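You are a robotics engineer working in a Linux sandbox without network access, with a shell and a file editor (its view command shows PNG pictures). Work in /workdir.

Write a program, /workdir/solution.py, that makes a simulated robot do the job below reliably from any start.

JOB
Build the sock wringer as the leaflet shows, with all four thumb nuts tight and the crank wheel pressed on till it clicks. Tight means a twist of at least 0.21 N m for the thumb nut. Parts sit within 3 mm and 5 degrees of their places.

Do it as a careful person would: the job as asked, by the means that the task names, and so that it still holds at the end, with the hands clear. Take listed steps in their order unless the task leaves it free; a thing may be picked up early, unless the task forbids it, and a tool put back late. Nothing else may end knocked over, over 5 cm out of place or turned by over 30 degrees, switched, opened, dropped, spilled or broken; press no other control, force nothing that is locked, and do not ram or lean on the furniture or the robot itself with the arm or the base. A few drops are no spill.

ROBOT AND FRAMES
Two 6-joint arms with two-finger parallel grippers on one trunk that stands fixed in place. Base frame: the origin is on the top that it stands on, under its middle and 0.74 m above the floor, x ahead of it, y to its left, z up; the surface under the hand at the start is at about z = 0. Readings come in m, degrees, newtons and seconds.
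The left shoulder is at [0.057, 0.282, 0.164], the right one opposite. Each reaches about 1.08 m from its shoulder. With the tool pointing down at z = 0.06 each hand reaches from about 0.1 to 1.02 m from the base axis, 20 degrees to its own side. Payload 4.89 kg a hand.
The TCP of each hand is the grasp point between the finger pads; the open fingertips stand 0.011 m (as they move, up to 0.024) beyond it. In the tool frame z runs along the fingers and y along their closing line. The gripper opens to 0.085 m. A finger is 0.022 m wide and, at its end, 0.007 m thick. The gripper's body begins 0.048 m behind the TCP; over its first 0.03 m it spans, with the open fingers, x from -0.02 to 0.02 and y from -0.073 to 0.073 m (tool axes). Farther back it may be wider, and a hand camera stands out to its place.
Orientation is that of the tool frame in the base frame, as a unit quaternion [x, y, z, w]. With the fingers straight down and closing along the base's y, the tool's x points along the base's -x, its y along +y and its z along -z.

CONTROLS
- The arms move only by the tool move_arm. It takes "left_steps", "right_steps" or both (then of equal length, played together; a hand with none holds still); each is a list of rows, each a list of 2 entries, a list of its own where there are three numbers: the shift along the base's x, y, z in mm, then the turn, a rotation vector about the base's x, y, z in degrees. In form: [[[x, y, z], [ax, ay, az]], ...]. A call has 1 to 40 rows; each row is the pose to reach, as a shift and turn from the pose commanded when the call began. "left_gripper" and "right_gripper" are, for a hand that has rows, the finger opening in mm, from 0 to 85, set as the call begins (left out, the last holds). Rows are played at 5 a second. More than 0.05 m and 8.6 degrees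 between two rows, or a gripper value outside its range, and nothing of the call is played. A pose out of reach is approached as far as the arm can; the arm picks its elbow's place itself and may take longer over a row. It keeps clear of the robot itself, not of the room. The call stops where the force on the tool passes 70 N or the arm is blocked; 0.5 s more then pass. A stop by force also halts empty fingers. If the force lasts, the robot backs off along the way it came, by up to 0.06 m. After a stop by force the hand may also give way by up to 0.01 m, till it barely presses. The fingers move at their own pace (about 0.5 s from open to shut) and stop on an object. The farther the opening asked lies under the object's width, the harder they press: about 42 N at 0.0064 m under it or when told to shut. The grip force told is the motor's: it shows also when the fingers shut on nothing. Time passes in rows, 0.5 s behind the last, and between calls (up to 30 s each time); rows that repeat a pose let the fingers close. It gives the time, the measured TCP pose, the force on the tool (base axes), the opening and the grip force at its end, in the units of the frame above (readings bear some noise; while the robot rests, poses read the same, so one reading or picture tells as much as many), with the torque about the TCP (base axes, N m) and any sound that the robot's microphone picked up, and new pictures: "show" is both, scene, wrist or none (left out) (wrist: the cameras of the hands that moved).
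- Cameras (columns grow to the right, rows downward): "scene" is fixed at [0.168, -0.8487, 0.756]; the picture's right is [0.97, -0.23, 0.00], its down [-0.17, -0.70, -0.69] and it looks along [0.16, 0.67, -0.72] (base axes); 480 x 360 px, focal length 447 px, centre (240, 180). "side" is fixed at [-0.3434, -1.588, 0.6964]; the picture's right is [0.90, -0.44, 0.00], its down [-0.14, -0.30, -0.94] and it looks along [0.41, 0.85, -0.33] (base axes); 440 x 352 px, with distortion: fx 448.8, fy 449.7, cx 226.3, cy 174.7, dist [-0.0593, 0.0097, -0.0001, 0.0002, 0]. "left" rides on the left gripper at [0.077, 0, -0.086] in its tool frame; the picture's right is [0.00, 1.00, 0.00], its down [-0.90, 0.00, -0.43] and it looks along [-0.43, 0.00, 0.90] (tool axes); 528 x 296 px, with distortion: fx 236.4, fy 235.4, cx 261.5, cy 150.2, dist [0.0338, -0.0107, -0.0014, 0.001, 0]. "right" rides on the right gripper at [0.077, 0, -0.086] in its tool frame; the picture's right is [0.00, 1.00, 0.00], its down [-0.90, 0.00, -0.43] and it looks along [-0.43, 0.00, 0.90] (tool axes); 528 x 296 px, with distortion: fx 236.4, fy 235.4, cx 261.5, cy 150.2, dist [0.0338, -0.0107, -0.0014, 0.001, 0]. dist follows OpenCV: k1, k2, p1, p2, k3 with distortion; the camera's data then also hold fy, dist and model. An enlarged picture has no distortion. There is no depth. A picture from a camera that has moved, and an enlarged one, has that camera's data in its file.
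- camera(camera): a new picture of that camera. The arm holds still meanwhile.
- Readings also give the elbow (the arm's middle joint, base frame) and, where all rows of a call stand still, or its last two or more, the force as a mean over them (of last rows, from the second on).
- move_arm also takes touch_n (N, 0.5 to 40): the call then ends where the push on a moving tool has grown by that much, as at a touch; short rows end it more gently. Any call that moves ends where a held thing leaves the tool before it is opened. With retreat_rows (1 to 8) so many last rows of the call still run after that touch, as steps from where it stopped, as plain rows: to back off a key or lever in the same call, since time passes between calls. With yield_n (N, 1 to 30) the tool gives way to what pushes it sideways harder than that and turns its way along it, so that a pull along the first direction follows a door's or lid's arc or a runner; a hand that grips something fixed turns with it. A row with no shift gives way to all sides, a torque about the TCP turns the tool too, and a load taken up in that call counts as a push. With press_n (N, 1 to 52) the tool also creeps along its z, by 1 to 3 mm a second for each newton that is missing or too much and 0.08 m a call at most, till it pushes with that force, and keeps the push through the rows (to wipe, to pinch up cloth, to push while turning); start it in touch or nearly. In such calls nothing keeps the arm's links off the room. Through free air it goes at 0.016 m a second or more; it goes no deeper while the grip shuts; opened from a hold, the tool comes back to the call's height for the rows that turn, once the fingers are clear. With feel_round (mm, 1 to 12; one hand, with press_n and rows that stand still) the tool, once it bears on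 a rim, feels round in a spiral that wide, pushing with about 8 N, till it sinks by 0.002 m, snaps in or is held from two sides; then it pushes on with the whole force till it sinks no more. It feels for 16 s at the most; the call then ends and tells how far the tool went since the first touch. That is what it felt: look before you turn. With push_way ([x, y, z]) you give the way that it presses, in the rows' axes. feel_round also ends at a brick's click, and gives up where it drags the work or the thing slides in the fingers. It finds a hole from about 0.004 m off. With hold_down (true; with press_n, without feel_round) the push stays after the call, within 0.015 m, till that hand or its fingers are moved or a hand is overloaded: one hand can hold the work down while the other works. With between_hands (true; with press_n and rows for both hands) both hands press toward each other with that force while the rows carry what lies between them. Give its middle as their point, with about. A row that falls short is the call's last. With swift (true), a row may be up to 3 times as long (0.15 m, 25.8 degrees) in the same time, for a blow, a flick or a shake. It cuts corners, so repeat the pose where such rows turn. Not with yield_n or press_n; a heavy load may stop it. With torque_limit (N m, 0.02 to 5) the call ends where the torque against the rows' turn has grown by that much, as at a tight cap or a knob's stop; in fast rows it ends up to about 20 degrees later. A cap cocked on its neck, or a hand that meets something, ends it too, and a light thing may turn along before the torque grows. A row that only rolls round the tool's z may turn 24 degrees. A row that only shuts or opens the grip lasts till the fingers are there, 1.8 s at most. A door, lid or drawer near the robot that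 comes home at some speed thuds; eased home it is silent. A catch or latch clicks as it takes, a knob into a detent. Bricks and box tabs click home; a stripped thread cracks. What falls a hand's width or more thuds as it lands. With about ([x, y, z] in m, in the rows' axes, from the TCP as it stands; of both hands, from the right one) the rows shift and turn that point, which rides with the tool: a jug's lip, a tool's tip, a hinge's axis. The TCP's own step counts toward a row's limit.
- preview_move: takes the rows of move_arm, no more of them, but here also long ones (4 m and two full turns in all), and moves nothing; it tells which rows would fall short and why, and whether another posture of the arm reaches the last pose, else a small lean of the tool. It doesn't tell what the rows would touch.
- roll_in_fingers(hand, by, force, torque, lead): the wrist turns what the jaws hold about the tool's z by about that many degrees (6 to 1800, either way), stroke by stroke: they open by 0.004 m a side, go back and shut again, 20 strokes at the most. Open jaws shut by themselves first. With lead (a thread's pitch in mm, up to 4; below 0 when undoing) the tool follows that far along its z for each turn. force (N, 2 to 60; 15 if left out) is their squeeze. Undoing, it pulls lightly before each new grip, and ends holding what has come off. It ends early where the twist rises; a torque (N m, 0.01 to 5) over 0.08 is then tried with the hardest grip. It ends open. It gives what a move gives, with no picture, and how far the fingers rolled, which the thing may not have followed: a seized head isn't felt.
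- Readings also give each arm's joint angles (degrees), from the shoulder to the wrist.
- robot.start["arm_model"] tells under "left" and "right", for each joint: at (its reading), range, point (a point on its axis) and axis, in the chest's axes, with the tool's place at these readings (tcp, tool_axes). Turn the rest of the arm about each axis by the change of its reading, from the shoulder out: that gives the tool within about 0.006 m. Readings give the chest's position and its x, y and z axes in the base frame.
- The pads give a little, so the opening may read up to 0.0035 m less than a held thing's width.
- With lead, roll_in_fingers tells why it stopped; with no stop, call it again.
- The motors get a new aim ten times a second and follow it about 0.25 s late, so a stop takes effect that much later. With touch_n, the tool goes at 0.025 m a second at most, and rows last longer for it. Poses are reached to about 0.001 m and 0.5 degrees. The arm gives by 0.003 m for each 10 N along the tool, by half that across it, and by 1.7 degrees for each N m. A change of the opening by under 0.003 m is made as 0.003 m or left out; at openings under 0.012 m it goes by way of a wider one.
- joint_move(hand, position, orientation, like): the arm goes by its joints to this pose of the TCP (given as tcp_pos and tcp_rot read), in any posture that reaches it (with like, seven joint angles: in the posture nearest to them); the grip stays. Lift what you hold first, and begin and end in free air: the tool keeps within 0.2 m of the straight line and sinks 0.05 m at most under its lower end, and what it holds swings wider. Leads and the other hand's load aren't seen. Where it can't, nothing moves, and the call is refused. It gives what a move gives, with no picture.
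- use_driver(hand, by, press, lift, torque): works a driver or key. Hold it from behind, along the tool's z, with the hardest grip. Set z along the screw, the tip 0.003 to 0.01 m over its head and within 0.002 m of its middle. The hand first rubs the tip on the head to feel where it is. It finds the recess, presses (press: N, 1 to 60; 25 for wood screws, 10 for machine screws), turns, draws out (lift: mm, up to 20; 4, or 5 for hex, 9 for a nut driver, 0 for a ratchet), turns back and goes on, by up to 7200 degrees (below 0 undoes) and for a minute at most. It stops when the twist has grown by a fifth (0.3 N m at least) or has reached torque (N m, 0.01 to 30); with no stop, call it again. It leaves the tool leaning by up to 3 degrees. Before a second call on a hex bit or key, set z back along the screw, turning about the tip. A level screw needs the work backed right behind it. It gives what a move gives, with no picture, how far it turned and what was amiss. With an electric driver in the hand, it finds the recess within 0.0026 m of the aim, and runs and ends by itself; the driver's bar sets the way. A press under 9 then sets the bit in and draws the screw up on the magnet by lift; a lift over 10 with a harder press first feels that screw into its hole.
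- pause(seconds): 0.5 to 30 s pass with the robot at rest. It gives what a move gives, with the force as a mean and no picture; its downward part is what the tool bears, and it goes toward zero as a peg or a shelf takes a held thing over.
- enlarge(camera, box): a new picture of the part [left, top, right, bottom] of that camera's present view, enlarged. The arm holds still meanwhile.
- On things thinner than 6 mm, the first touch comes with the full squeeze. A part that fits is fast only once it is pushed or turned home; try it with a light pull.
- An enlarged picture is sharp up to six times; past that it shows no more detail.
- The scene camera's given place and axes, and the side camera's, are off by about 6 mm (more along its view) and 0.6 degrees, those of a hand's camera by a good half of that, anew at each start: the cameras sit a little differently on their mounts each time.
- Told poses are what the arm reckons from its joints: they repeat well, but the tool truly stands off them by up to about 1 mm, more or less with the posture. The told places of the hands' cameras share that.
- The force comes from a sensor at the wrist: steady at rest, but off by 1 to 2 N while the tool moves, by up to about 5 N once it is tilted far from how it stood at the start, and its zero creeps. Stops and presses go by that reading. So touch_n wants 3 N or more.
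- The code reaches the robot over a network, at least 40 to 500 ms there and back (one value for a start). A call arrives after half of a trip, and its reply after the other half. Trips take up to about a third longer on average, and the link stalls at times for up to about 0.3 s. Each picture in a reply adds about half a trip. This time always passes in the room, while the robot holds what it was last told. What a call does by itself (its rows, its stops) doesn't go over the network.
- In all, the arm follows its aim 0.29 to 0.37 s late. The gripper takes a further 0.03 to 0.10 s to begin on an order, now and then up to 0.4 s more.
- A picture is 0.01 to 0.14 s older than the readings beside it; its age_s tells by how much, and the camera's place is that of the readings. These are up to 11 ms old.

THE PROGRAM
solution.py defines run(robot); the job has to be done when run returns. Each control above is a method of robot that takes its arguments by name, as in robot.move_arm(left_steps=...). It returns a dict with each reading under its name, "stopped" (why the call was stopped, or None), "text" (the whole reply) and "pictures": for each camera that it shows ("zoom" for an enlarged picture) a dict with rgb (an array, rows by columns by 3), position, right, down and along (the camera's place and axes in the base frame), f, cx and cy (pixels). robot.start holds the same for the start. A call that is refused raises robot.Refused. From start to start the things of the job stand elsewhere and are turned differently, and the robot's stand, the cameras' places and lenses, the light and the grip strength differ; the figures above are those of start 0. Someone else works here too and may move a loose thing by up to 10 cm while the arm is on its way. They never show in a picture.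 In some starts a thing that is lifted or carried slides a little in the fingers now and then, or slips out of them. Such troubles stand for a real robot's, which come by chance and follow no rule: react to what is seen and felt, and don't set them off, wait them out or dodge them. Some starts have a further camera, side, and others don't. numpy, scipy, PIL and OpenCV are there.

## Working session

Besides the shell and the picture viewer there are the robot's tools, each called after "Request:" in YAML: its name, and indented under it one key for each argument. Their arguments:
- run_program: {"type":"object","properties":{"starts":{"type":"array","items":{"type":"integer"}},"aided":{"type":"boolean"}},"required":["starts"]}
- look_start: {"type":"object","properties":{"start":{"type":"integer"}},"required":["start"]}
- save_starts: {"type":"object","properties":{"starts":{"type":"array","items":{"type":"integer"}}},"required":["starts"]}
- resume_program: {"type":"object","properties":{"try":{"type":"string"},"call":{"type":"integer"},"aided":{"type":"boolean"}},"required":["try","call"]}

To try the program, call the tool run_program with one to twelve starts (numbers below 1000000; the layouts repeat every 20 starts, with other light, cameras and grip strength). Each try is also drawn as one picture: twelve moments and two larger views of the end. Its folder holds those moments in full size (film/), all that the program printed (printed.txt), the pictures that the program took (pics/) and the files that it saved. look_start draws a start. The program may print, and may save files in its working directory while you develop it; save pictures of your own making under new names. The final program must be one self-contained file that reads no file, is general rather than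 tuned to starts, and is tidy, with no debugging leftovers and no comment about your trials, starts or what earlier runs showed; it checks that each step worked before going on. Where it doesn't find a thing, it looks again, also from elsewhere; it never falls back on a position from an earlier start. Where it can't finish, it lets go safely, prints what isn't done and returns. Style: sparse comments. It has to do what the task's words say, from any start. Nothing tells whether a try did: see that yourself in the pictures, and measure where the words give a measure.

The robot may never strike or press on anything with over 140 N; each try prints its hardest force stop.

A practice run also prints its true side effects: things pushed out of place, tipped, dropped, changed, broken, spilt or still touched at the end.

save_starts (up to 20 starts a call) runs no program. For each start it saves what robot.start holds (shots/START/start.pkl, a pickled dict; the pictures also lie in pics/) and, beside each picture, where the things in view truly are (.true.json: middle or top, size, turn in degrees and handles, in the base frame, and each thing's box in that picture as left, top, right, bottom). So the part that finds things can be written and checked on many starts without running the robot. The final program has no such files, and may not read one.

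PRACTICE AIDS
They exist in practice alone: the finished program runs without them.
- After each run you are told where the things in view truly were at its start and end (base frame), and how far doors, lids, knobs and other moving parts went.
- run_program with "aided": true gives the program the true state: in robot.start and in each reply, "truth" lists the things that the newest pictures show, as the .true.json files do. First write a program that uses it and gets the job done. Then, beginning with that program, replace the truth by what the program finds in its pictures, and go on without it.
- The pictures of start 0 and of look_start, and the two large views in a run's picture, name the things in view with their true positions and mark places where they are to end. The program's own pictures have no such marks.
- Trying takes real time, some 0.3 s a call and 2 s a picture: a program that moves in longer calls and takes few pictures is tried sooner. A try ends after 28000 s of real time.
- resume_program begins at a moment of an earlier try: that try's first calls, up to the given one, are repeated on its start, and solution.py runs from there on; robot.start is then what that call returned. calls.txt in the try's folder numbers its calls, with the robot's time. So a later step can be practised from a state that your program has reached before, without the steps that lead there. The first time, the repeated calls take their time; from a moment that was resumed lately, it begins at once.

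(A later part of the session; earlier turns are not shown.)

View /workdir/pics/leafa.png

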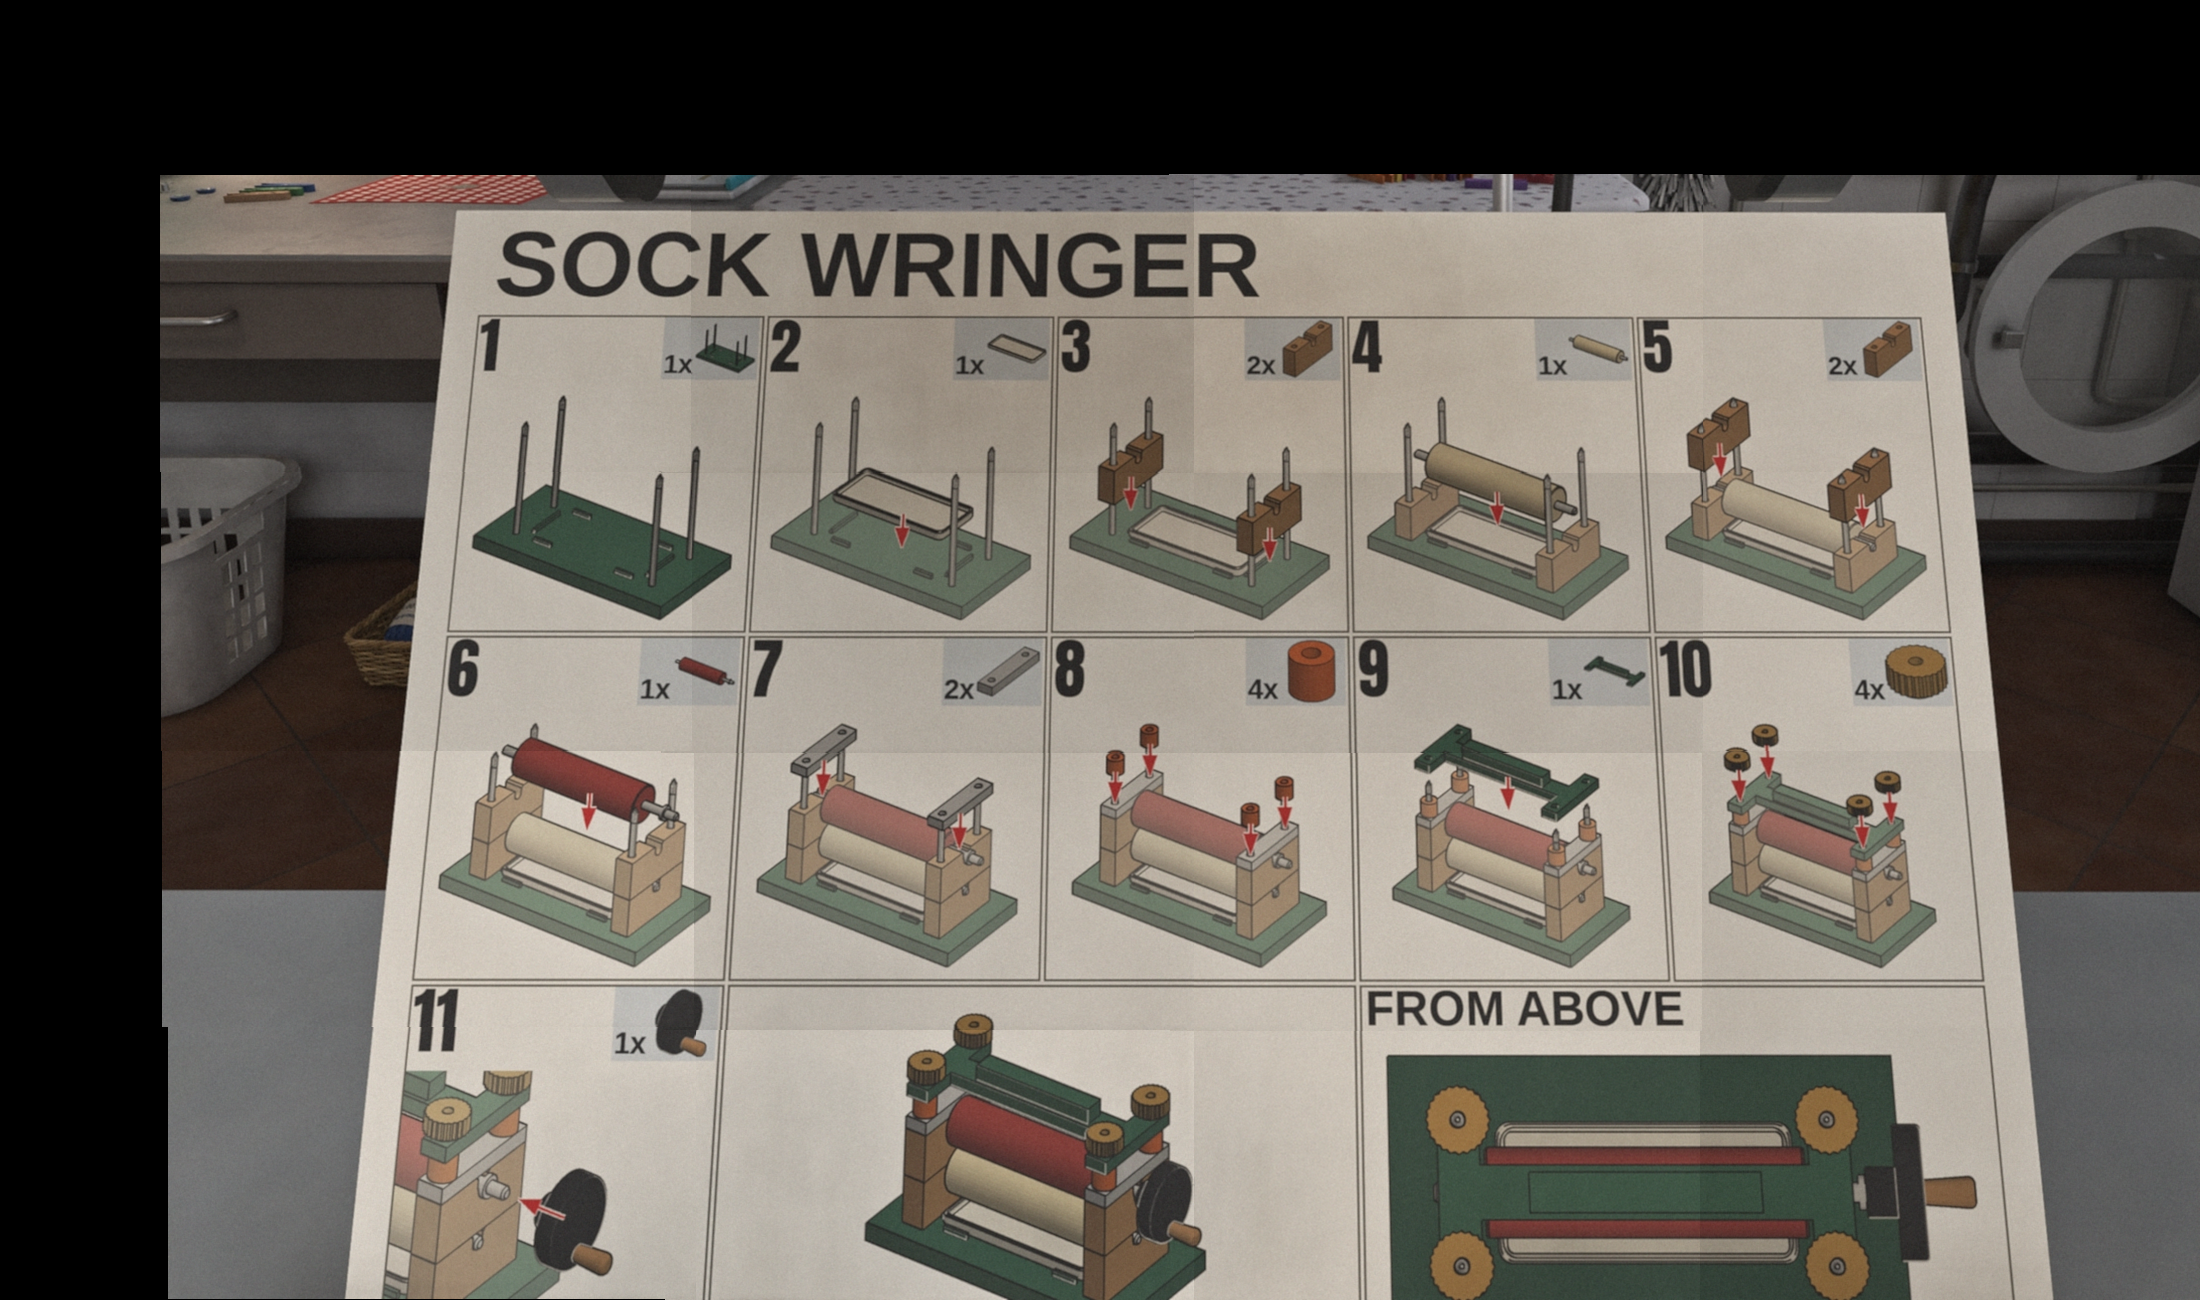

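View /workdir/pics/leafb.png

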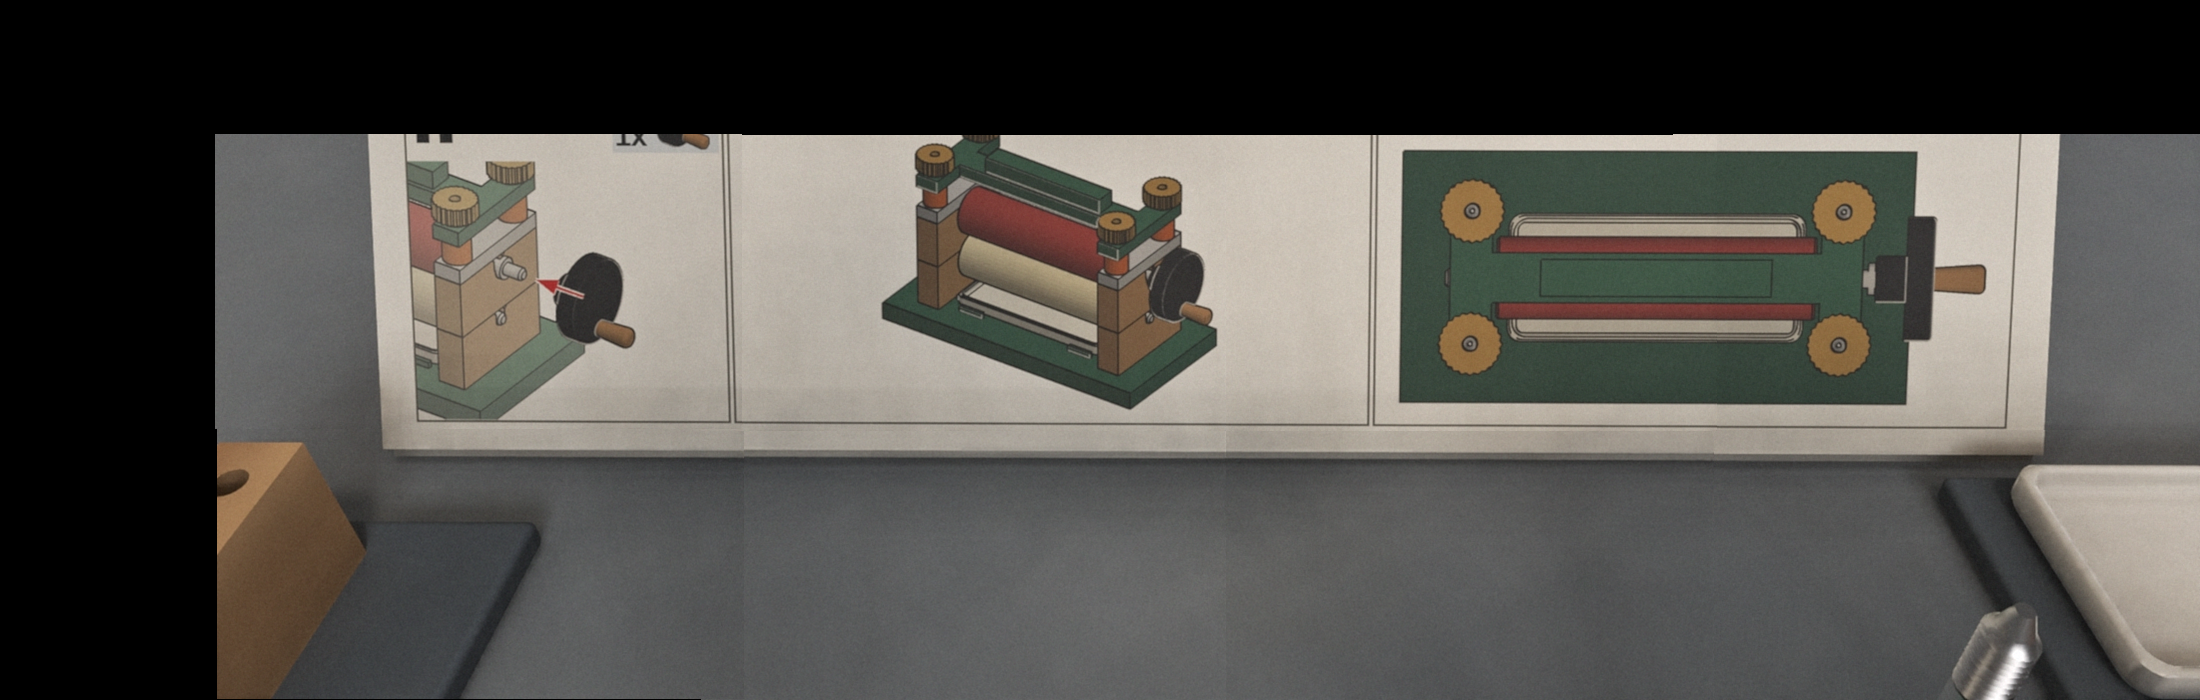

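```bash
cd /workdir; mkdir -p dev; cat > dev/explore_lib.py <<'E'
import numpy as np, pickle, os, sys, time
from scipy.spatial.transform import Rotation as Rot
from PIL import Image

DOWN = Rot.from_quat([0,1,0,0])
CAMP=np.array([0.077,0,-0.086]); CAMA=np.array([-0.43,0,0.903])
def rz(a): return Rot.from_euler('z',a,degrees=True)
def ry(a): return Rot.from_euler('y',a,degrees=True)
def rx(a): return Rot.from_euler('x',a,degrees=True)
class X:
    def __init__(s,robot):
        s.robot=robot; st=robot.start
        s.cmd = {h:(np.array(st[h+'_tcp_pos']), Rot.from_quat(st[h+'_tcp_rot'])) for h in ('left','right')}
        s.last=st; s.n=0
    def go(s,h,p,R,**k):
        p0,R0 = s.cmd[h]
        d = np.array(p)-p0; rv=(R*R0.inv()).as_rotvec(degrees=True)
        n=int(max(1,np.ceil(np.linalg.norm(d)/0.04),np.ceil(np.linalg.norm(rv)/8)))
        rows=[[list(d*1000*(i+1)/n),list(rv*(i+1)/n)] for i in range(n)]
        r=s.robot.move_arm(**{h+'_steps':rows},**k)
        if r['stopped']: print('stopped',r['stopped'])
        s.cmd[h]=(np.array(p),R); s.last=r
        e=np.linalg.norm(np.array(r[h+'_tcp_pos'])-p)
        if e>0.002: print('off',e,r['text'])
        return r
    def view(s,h,target,dist,yaw=0,lean=0):
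        # lean: camera axis from vertical
        R=rz(yaw)*ry(25.46-lean)*DOWN
        c=np.array(target)-dist*R.apply(CAMA)
        return s.go(h,c-R.apply(CAMP),R)
    def zoomat(s,h,name,P,width):
        r=s.last; R=Rot.from_quat(r[h+'_tcp_rot']); c=np.array(r[h+'_tcp_pos'])+R.apply(CAMP)
        d=R.inv().apply(np.array(P)-c)
        z=d@CAMA; u=261.5+236.4*d[1]/z; v=150.2+236.4*(d@np.array([-0.903,0,-0.43]))/z
        w=max(88,width/z*236.4); hh=w*296/528
        box=[max(0,u-w/2),max(0,v-hh/2),min(528,u+w/2),min(296,v+hh/2)]
        r=s.robot.enlarge(camera=h,box=[int(b) for b in box])
        z=r['pictures']['zoom']; z['truth']=r.get('truth'); z['tcp']=(s.last[h+'_tcp_pos'],s.last[h+'_tcp_rot'])
        pickle.dump(z,open(name+'.pkl','wb'))
        return z
E
cat dev/explore_lib.py > solution.py; cat >> solution.py <<'E'
def run(robot):
    t0=time.time()
    print(os.getcwd(), os.path.exists('/workdir/dev'), sys.version, os.cpu_count())
    x=X(robot)
    x.go('right',[0.40,-0.25,0.33],DOWN)
    x.view('right',[0.29,-0.433,0.026],0.2)
    x.zoomat('right','a0',[0.29,-0.433,0.026],0.24)
    x.zoomat('right','a1',[0.29,-0.52,0.026],0.07)
    x.zoomat('right','a2',[0.29,-0.35,0.026],0.07)
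    x.zoomat('right','a3',[0.222,-0.425,0.026],0.24)
    x.zoomat('right','a4',[0.378,-0.425,0.026],0.24)
    x.view('right',[0.29,-0.52,0.026],0.2,yaw=90,lean=60)
    x.zoomat('right','a5',[0.29,-0.52,0.026],0.07)
    x.zoomat('right','a6',[0.222,-0.51,0.026],0.07)
    x.zoomat('right','a7',[0.378,-0.47,0.026],0.14)
    x.view('right',[0.487,-0.515,0.032],0.22,yaw=90,lean=70)
    x.zoomat('right','a8',[0.487,-0.515,0.032],0.12)
    x.view('right',[0.487,-0.515,0.032],0.22,yaw=0,lean=0)
    x.zoomat('right','a9',[0.487,-0.515,0.032],0.12)
    x.view('right',[0.477,-0.385,0.013],0.22,yaw=0,lean=20)
    x.zoomat('right','b0',[0.477,-0.385,0.013],0.15)
    x.go('right',[0.40,-0.25,0.25],DOWN)
    x.view('right',[0.34,-0.141,0.012],0.3,yaw=7,lean=0)
    x.zoomat('right','b1',[0.34,-0.141,0.012],0.3)
    x.view('right',[0.34,-0.141,0.1],0.22,yaw=7,lean=60)
    x.zoomat('right','b2',[0.34,-0.141,0.07],0.3)
    x.zoomat('right','b3',[0.34-0.029+0.01,-0.141-0.08-0.003,0.125],0.07)
    x.go('right',[0.40,-0.35,0.30],DOWN)
    x.go('left',[0.45,0.2,0.30],DOWN)
    x.view('left',[0.445,0.074,0.027],0.2,lean=0)
    x.zoomat('left','b4',[0.445,0.074,0.027],0.16)
    x.zoomat('left','b5',[0.395,0.02,0.011],0.06)
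    x.zoomat('left','b6',[0.345,0.095,0.013],0.16)
    x.view('left',[0.445,0.182,0.027],0.2,yaw=-90,lean=50)
    x.zoomat('left','b7',[0.445,0.182,0.027],0.12)
    x.view('left',[0.223,0.245,0.016],0.18,yaw=-90,lean=50)
    x.zoomat('left','b8',[0.223,0.245,0.016],0.06)
    x.zoomat('left','b9',[0.31,0.208,0.016],0.06)
    x.view('left',[0.223,0.245,0.016],0.18,yaw=0,lean=0)
    x.zoomat('left','c0',[0.223,0.245,0.016],0.06)
    x.view('left',[0.31,0.208,0.016],0.18,yaw=0,lean=0)
    x.zoomat('left','c1',[0.31,0.208,0.016],0.06)
    print('real',time.time()-t0)
E
```

```text
(no output)
```

Request:
run_program:
  starts: [0]
  aided: true

```text
start 0: the program ran to its end; ended at 48 s after 38 calls; force stops 0; side effects: none; picture: runs/004_start0/film.png
truly, at the start (base frame, m): wringer base middle [0.34, -0.141, 0.069], turned -83.0 degrees; bearing block middle [0.411, 0.268, 0.027], turned 64.0 degrees; rubber spring middle [0.31, 0.208, 0.016], turned 0.0 degrees; bearing block middle [0.445, 0.182, 0.027], turned -90.0 degrees; rubber spring middle [0.305, 0.116, 0.016], turned 79.0 degrees; bearing block middle [0.425, 0.131, 0.027], turned 120.0 degrees; rubber spring middle [0.382, 0.192, 0.016], turned 9.0 degrees; bearing block middle [0.445, 0.074, 0.027], turned -90.0 degrees; rubber spring middle [0.48, 0.279, 0.016], turned -107.0 degrees; keeper plate middle [0.332, 0.282, 0.013], turned -2.0 degrees; keeper plate middle [0.345, 0.095, 0.013], turned 0.0 degrees; lower roller middle [0.222, -0.425, 0.026], turned 180.0 degrees; drive roller middle [0.29, -0.433, 0.026], turned 180.0 degrees; top bridge middle [0.378, -0.425, 0.019], turned -90.0 degrees; drip tray middle [0.477, -0.385, 0.013], turned -90.0 degrees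; thumb nut middle [0.223, 0.245, 0.016], turned -90.0 degrees
truly, at the end (base frame, m): wringer base middle [0.34, -0.141, 0.069], turned -83.0 degrees; bearing block middle [0.411, 0.268, 0.027], turned 64.0 degrees; rubber spring middle [0.31, 0.208, 0.016], turned 0.0 degrees; bearing block middle [0.445, 0.182, 0.027], turned -90.0 degrees; rubber spring middle [0.305, 0.116, 0.016], turned 79.0 degrees; bearing block middle [0.425, 0.131, 0.027], turned 120.0 degrees; rubber spring middle [0.382, 0.192, 0.016], turned 9.0 degrees; bearing block middle [0.445, 0.074, 0.027], turned -90.0 degrees; rubber spring middle [0.48, 0.279, 0.016], turned -107.0 degrees; keeper plate middle [0.332, 0.282, 0.013], turned -2.0 degrees; keeper plate middle [0.345, 0.095, 0.013], turned 0.0 degrees; lower roller middle [0.222, -0.425, 0.026], turned 180.0 degrees; drive roller middle [0.29, -0.433, 0.026], turned 180.0 degrees; top bridge middle [0.378, -0.425, 0.019], turned -90.0 degrees; drip tray middle [0.477, -0.385, 0.013], turned -90.0 degrees; thumb nut middle [0.223, 0.245, 0.016], turned -90.0 degrees
89, 0.692, -0.15, 0.154]
left_wrist_force: [0.5, 0.6, -1.9]
left_wrist_torque: [-0.17, 0.08, -0.02]
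left_opening: 0.0851
left_grasp_force: 0.2
left_joint angles: [-23.8, -42.4, 0.0, 154.8, 102.2, 67.3, -115.7]
left_elbow: [-0.2, 0.2981, 0.478]
left hand out of reach, approached as far as the arm can: row 5 (row 5: the arm would meet the robot's body; short by 0.015 m and 0.0 degrees)
right_tcp_pos: [0.3997, -0.3498, 0.2995]
right_tcp_rot: [0.0, 1.0, 0.001, 0.001]
right_wrist_force: [-0.3, 1.1, 0.2]
right_wrist_torque: [-0.15, -0.05, 0.0]
right_opening: 0.0851
right_grasp_force: 0.0
right_joint angles: [-11.2, -23.9, 0.0, 115.5, 91.7, 89.9, -11.2]
right_elbow: [-0.1081, -0.38, 0.5529]
left joints allow a turn about the tool's z of: [60.0, -50.0]
chest position: [0.0002, 0.0, 0.1638]
chest axes: [[1.0, 0.0001, 0.0], [-0.0001, 1.0, 0.0], [0.0, 0.0, 1.0]]
off 0.05330860109570656 time_s: 45.9
left_tcp_pos: [0.3073, 0.2338, 0.0914]
left_tcp_rot: [0.0, 0.976, 0.0, -0.218]
left_wrist_force: [1.0, -0.3, -1.2]
left_wrist_torque: [0.02, 0.2, -0.02]
left_opening: 0.0851
left_grasp_force: 0.0
left_joint angles: [8.3, -4.1, 0.0, 131.0, 101.9, 86.5, 7.5]
left_elbow: [0.0289, 0.417, 0.5879]
right_tcp_pos: [0.3997, -0.3499, 0.2995]
right_tcp_rot: [0.0, 1.0, 0.001, 0.001]
right_wrist_force: [-0.2, 0.7, -0.2]
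right_wrist_torque: [-0.11, -0.04, -0.01]
right_opening: 0.0851
right_grasp_force: 0.1
right_joint angles: [-11.2, -23.9, 0.0, 115.5, 91.7, 89.9, -11.2]
right_elbow: [-0.1078, -0.3799, 0.552]
left joints allow a turn about the tool's z of: [180.0, -160.0]
chest position: [0.0002, 0.0, 0.1638]
chest axes: [[1.0, 0.0, 0.0], [0.0, 1.0, 0.0], [0.0, 0.0, 1.0]]
off 0.05380613061623568 time_s: 47.9
left_tcp_pos: [0.3949, 0.197, 0.091]
left_tcp_rot: [0.002, 0.976, 0.0, -0.22]
left_wrist_force: [0.6, 0.2, -1.0]
left_wrist_torque: [-0.04, 0.11, 0.02]
left_opening: 0.0851
left_grasp_force: 0.0
left_joint angles: [11.2, 9.0, 0.0, 117.2, 101.3, 85.3, 10.0]
left_elbow: [0.1239, 0.4, 0.584]
right_tcp_pos: [0.3997, -0.35, 0.2996]
right_tcp_rot: [0.0, 1.0, 0.001, 0.001]
right_wrist_force: [-0.4, 0.9, 0.1]
right_wrist_torque: [-0.14, -0.05, -0.01]
right_opening: 0.0851
right_grasp_force: 0.1
right_joint angles: [-11.2, -23.9, 0.0, 115.5, 91.7, 89.9, -11.2]
right_elbow: [-0.1078, -0.3799, 0.552]
left joints allow a turn about the tool's z of: [180.0, -160.0]
chest position: [0.0002, 0.0, 0.1638]
chest axes: [[1.0, -0.0001, 0.0], [0.0001, 1.0, 0.0], [0.0, 0.0, 1.0]]
real 44.85170555114746
```

```bash
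cd /workdir; cat > dev/mont.py <<'E'
import sys,glob,pickle,numpy as np
from PIL import Image,ImageDraw
def mont(fs,out,cols=3,scale=1.0,rot=False):
    ims=[]
    for f in fs:
        im=Image.fromarray(pickle.load(open(f,'rb'))['rgb']) if f.endswith('pkl') else Image.open(f).convert('RGB')
        if rot: im=im.rotate(180)
        im=im.resize((int(im.width*scale),int(im.height*scale)),Image.LANCZOS)
        ImageDraw.Draw(im).text((3,3),'/'.join(f.split('/')[-2:]),fill=(255,255,0))
        ims.append(im)
    w=max(i.width for i in ims);h=max(i.height for i in ims)
    W=Image.new('RGB',(w*cols,h*((len(ims)+cols-1)//cols)))
    for i,im in enumerate(ims): W.paste(im,((i%cols)*w,(i//cols)*h))
    W.save(out)
if __name__=='__main__':
    mont(sys.argv[4:],sys.argv[1],int(sys.argv[2]),float(sys.argv[3]))
E
d=$(ls -d runs/*|tail -1); python3 dev/mont.py pics/a.png 3 1.25 $d/a?.pkl $d/b[01].pkl; python3 dev/mont.py pics/b.png 3 1.25 $d/b[2-9].pkl $d/c?.pkl
```

```text
(no output)
```

View /workdir/pics/a.png

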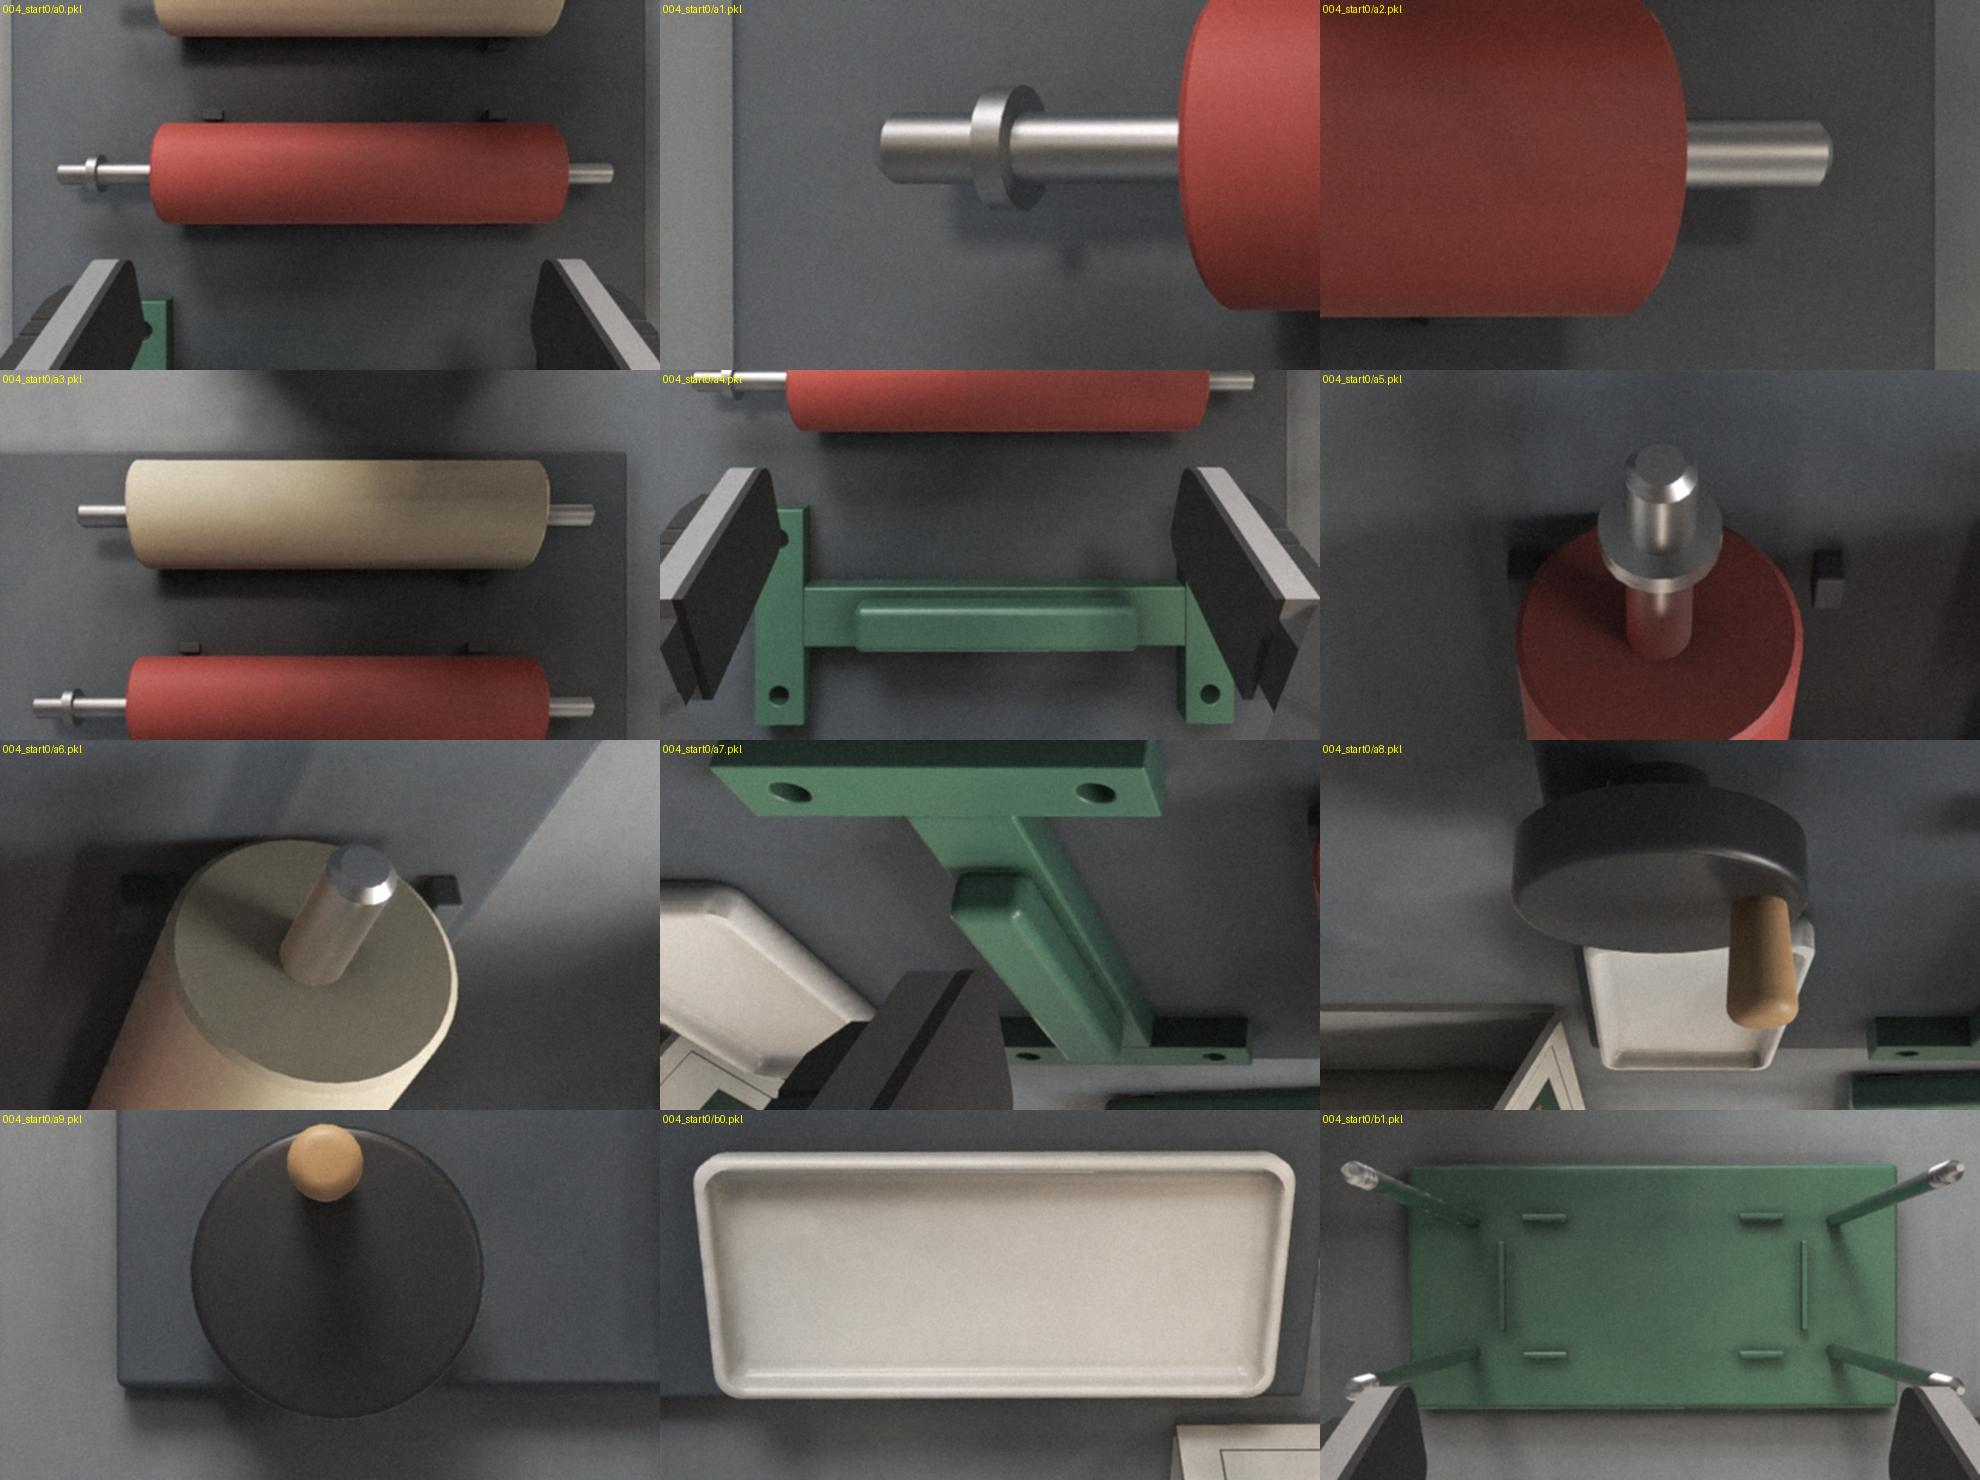

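View /workdir/pics/b.png

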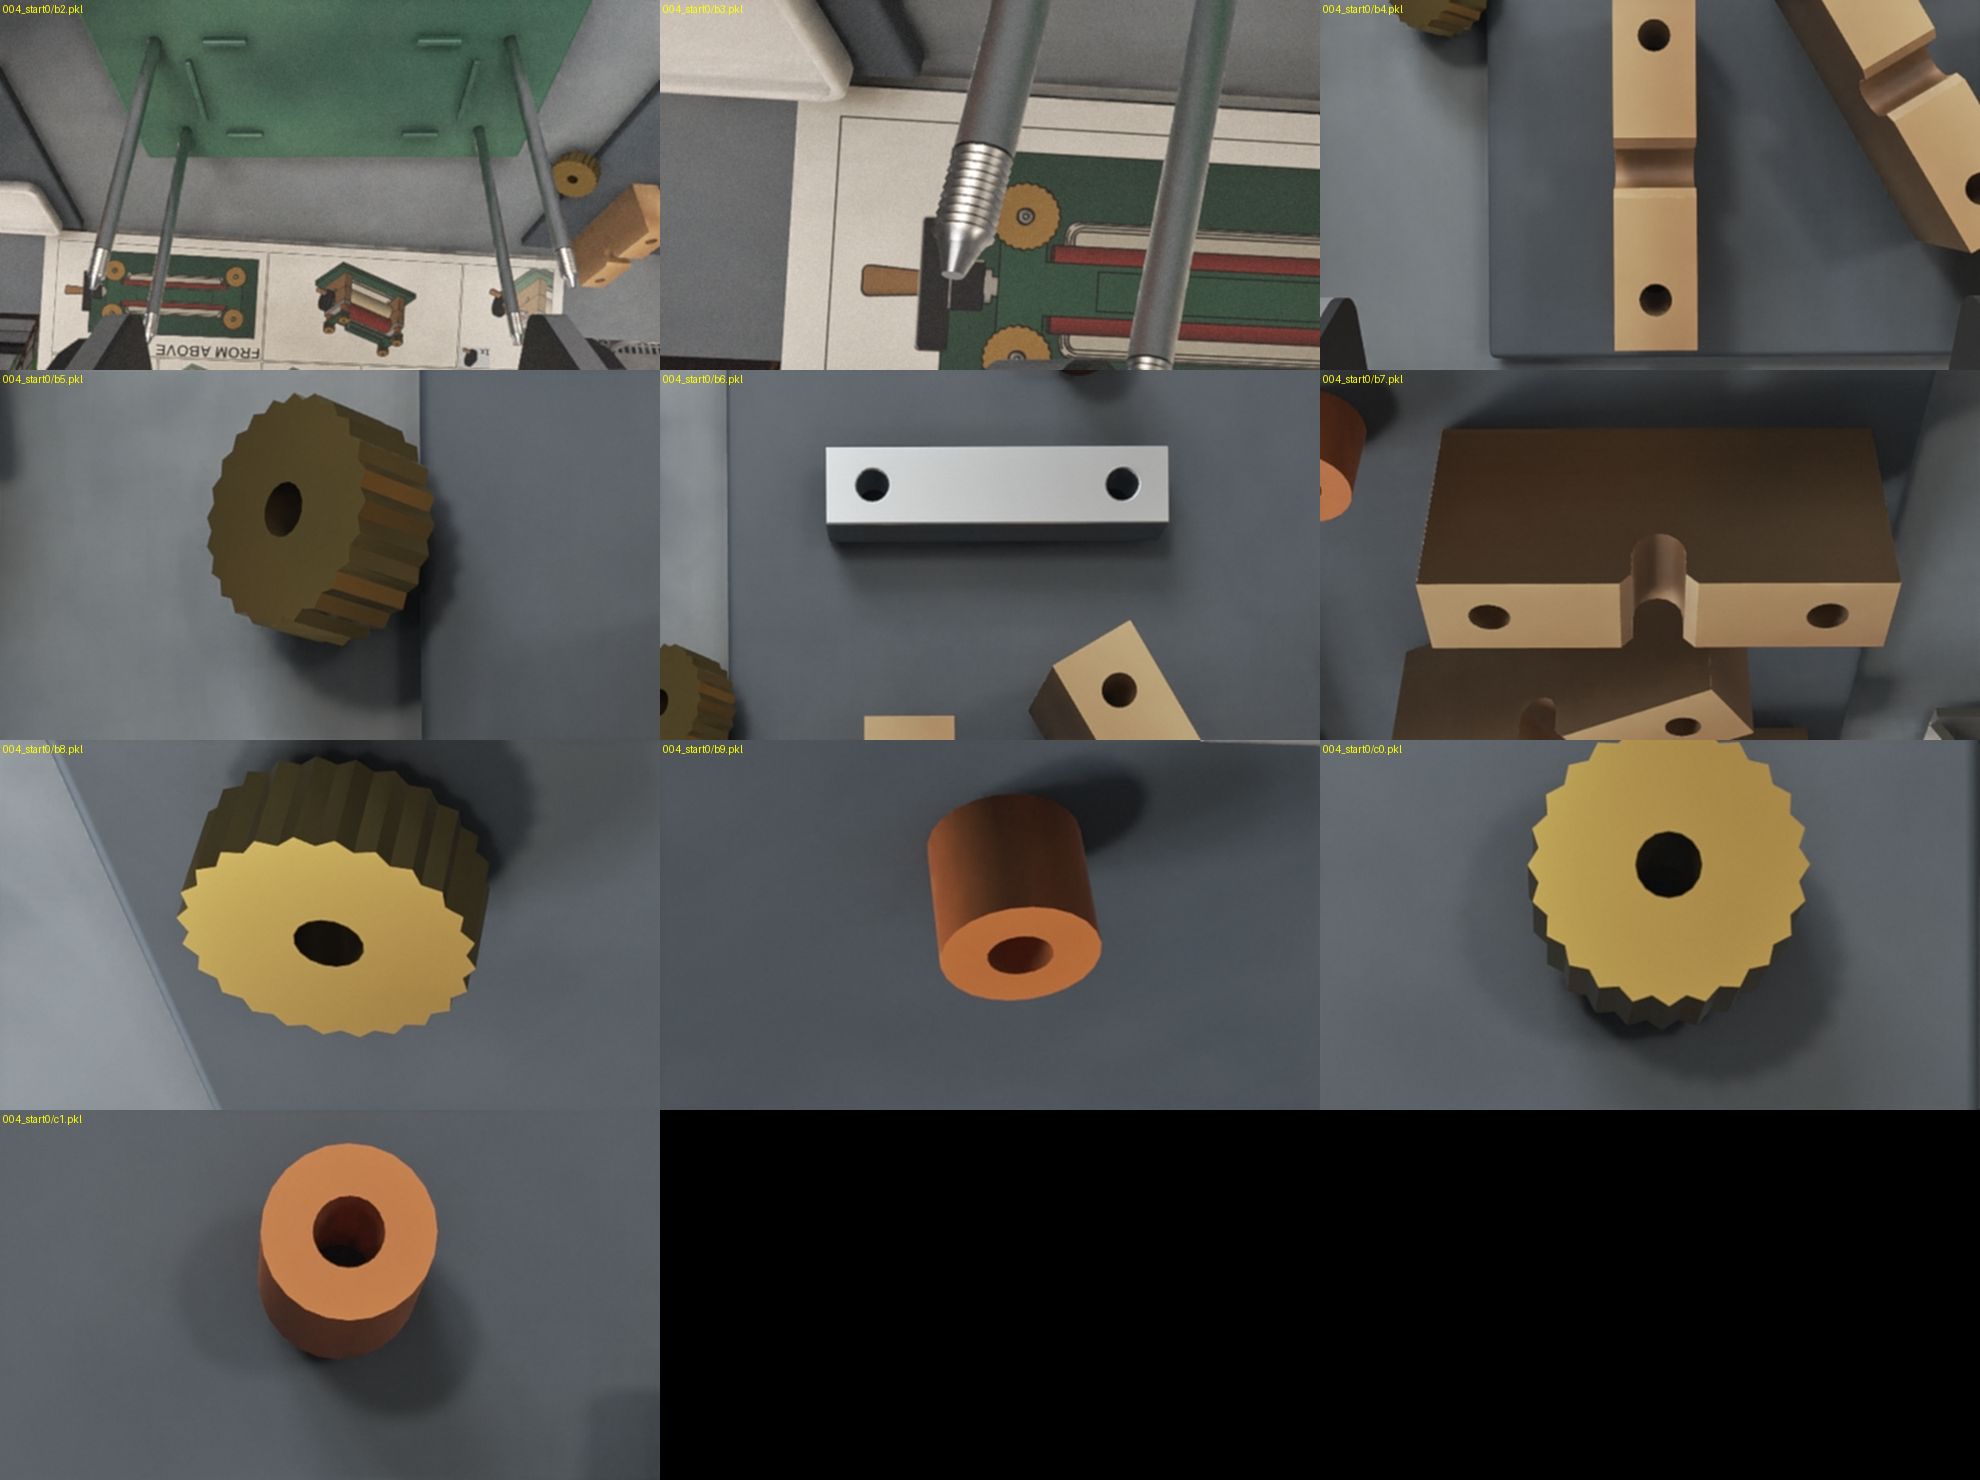

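```bash
cd /workdir; head -3 runs/004_start0/printed.txt; cat dev/explore_lib.py > solution.py; cat >> solution.py <<'E'
def run(robot):
    x=X(robot)
    x.go('left',[0.40,0.27,0.32],DOWN)
    x.go('right',[0.36,-0.05,0.26],DOWN)
    x.view('left',[0.36,-0.05,0.33],0.42,yaw=-90,lean=90)
    P=[0.36,-0.05,0.33]
    x.zoomat('left','side85',P,0.40)
    print(x.last['text'])
    r=x.go('right',[0.36,-0.05,0.26],rz(90)*DOWN)
    for o in (85,60,40,25,0):
        r=x.go('right',[0.36,-0.05,0.26],rz(90)*DOWN,right_gripper=o)
        r=x.go('right',[0.36,-0.05,0.26],rz(90)*DOWN)
        x.zoomat('left','front%02d'%o,[0.36,-0.05,0.31],0.28)
        z=robot.enlarge(camera='right',box=[0,0,528,296])['pictures']['zoom']; z['tcp']=(r['right_tcp_pos'],r['right_tcp_rot'])
        pickle.dump(z,open('own%02d.pkl'%o,'wb'))
        print(o,r['right_opening'],r['right_tcp_pos'])
    r=x.go('right',[0.36,-0.05,0.26],rz(-90)*DOWN)
    x.zoomat('left','back00',[0.36,-0.05,0.33],0.40)
    r=x.go('right',[0.36,-0.05,0.26],DOWN)
    x.zoomat('left','side00',[0.36,-0.05,0.33],0.40)
    x.zoomat('left','side00b',[0.33,-0.05,0.31],0.25)
    r=robot.camera(camera='left')
    print(robot.preview_move(right_steps=[[[0,0,-100],[0,0,0]],[[-300,200,-200],[0,0,0]],[[-300,300,-200],[0,0,0]]]))
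E
```

```text
/workdir/runs/004_start0 True 3.13.15 (main, Aug  5 2026, 12:25:43) [GCC 15.3.0] 2
off 0.05304003554777271 time_s: 41.5
left_tcp_pos: [0.2746, 0.2661, 0.0908]
```

Request:
run_program:
  starts: [0]

```text
start 0: the program ran to its end; ended at 39 s after 32 calls; force stops 0; side effects: none; picture: runs/005_start0/film.png
truly, at the start (base frame, m): wringer base middle [0.34, -0.141, 0.069], turned -83.0 degrees; bearing block middle [0.411, 0.268, 0.027], turned 64.0 degrees; rubber spring middle [0.31, 0.208, 0.016], turned 0.0 degrees; bearing block middle [0.445, 0.182, 0.027], turned -90.0 degrees; rubber spring middle [0.305, 0.116, 0.016], turned 79.0 degrees; bearing block middle [0.425, 0.131, 0.027], turned 120.0 degrees; rubber spring middle [0.382, 0.192, 0.016], turned 9.0 degrees; bearing block middle [0.445, 0.074, 0.027], turned -90.0 degrees; rubber spring middle [0.48, 0.279, 0.016], turned -107.0 degrees; keeper plate middle [0.332, 0.282, 0.013], turned -2.0 degrees; keeper plate middle [0.345, 0.095, 0.013], turned 0.0 degrees; lower roller middle [0.222, -0.425, 0.026], turned 180.0 degrees; drive roller middle [0.29, -0.433, 0.026], turned 180.0 degrees; top bridge middle [0.378, -0.425, 0.019], turned -90.0 degrees; drip tray middle [0.477, -0.385, 0.013], turned -90.0 degrees; thumb nut middle [0.223, 0.245, 0.016], turned -90.0 degrees
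truly, at the end (base frame, m): wringer base middle [0.34, -0.141, 0.069], turned -83.0 degrees; bearing block middle [0.411, 0.268, 0.027], turned 64.0 degrees; rubber spring middle [0.31, 0.208, 0.016], turned 0.0 degrees; bearing block middle [0.445, 0.182, 0.027], turned -90.0 degrees; rubber spring middle [0.305, 0.116, 0.016], turned 79.0 degrees; bearing block middle [0.425, 0.131, 0.027], turned 120.0 degrees; rubber spring middle [0.382, 0.192, 0.016], turned 9.0 degrees; bearing block middle [0.445, 0.074, 0.027], turned -90.0 degrees; rubber spring middle [0.48, 0.279, 0.016], turned -107.0 degrees; keeper plate middle [0.332, 0.282, 0.013], turned -2.0 degrees; keeper plate middle [0.345, 0.095, 0.013], turned 0.0 degrees; lower roller middle [0.222, -0.425, 0.026], turned 180.0 degrees; drive roller middle [0.29, -0.433, 0.026], turned 180.0 degrees; top bridge middle [0.378, -0.425, 0.019], turned -90.0 degrees; drip tray middle [0.477, -0.385, 0.013], turned -90.0 degrees; thumb nut middle [0.223, 0.245, 0.016], turned -90.0 degrees
time_s: 7.8
left_tcp_pos: [0.3601, 0.2591, 0.3633]
left_tcp_rot: [0.598, 0.598, -0.375, 0.379]
left_wrist_force: [3.3, 1.0, -4.3]
left_wrist_torque: [-0.6, 0.22, -0.4]
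left_opening: 0.0851
left_grasp_force: 0.1
left_joint angles: [-37.0, -25.2, 0.0, 115.6, 39.0, 43.7, -150.3]
left_elbow: [-0.0801, 0.3061, 0.5491]
right_tcp_pos: [0.3601, -0.05, 0.2598]
right_tcp_rot: [0.001, 1.0, 0.001, 0.0]
right_wrist_force: [0.2, 0.4, 0.6]
right_wrist_torque: [-0.03, 0.02, 0.0]
right_opening: 0.0851
right_grasp_force: 0.0
right_joint angles: [34.6, -3.4, 0.0, 106.2, 102.8, 90.0, 34.7]
right_elbow: [0.0349, -0.429, 0.588]
left joints allow a turn about the tool's z of: [20.0, -320.0]
chest position: [0.0002, 0.0, 0.1638]
chest axes: [[1.0, 0.0, 0.0], [0.0, 1.0, 0.0], [0.0, 0.0, 1.0]]
85 0.0851 [0.36, -0.0499, 0.2597]
60 0.0604 [0.36, -0.0499, 0.2596]
40 0.0405 [0.36, -0.0499, 0.2596]
25 0.0253 [0.36, -0.0499, 0.2596]
0 0.0 [0.3599, -0.0499, 0.2595]
{'stopped': None, 'text': 'right hand would fall short: row 3 (row 3: the arm would meet the other arm; short by 0.079 m and 0.0 degrees; no clear posture reaches the last pose from here)', 'right hand would fall short': 'row 3 (row 3: the arm would meet the other arm; short by 0.079 m and 0.0 degrees; no clear posture reaches the last pose from here)', 'pictures': {}}
```

```bash
cd /workdir; d=$(ls -d runs/*|tail -1); python3 - <<E
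import pickle,glob,numpy as np,cv2
from PIL import Image
ims=[]
for n in ['side85','side00b','back00','front85','front40','front25','front00']:
    z=pickle.load(open('$d/'+n+'.pkl','rb'))
    # ortho at plane y=-0.05
    s=2500
    X,Z=np.meshgrid(np.arange(-0.13,0.11,1/s),np.arange(0.17,-0.04,-1/s))
    P=np.stack([0.36+X,X*0-0.05,0.26+Z],-1)-z['position']
    d=P@z['along'];u=z['cx']+z['f']*(P@z['right'])/d;v=z['cy']+z['f']*(P@z['down'])/d
    im=cv2.remap(z['rgb'],u.astype('f4'),v.astype('f4'),cv2.INTER_CUBIC)
    im=(255*(im/255.)**0.6).astype('u1')
    for x in range(-120,110,20):
        c=int((x/1000+0.13)*s); im[::4,c]=(255,0,0); cv2.putText(im,str(x),(c-10,520),0,0.35,(255,255,0))
    for zz in range(-40,170,20):
        c=min(im.shape[0]-1,int((0.17-zz/1000)*s)); im[c,::4]=(255,0,0); cv2.putText(im,str(zz),(0,c),0,0.35,(255,255,0))
    cv2.putText(im,n,(40,15),0,0.5,(255,255,0))
    ims.append(im[:525,:600])
print(z['position'])
W=np.vstack([np.hstack(ims[:3]),np.hstack([ims[3],ims[4],ims[6]])])
Image.fromarray(W).save('pics/a.png')
E
python3 dev/mont.py pics/b.png 3 1 $d/own*.pkl $d/side85.pkl
```

```text
[0.3596 0.3702 0.3317]
```

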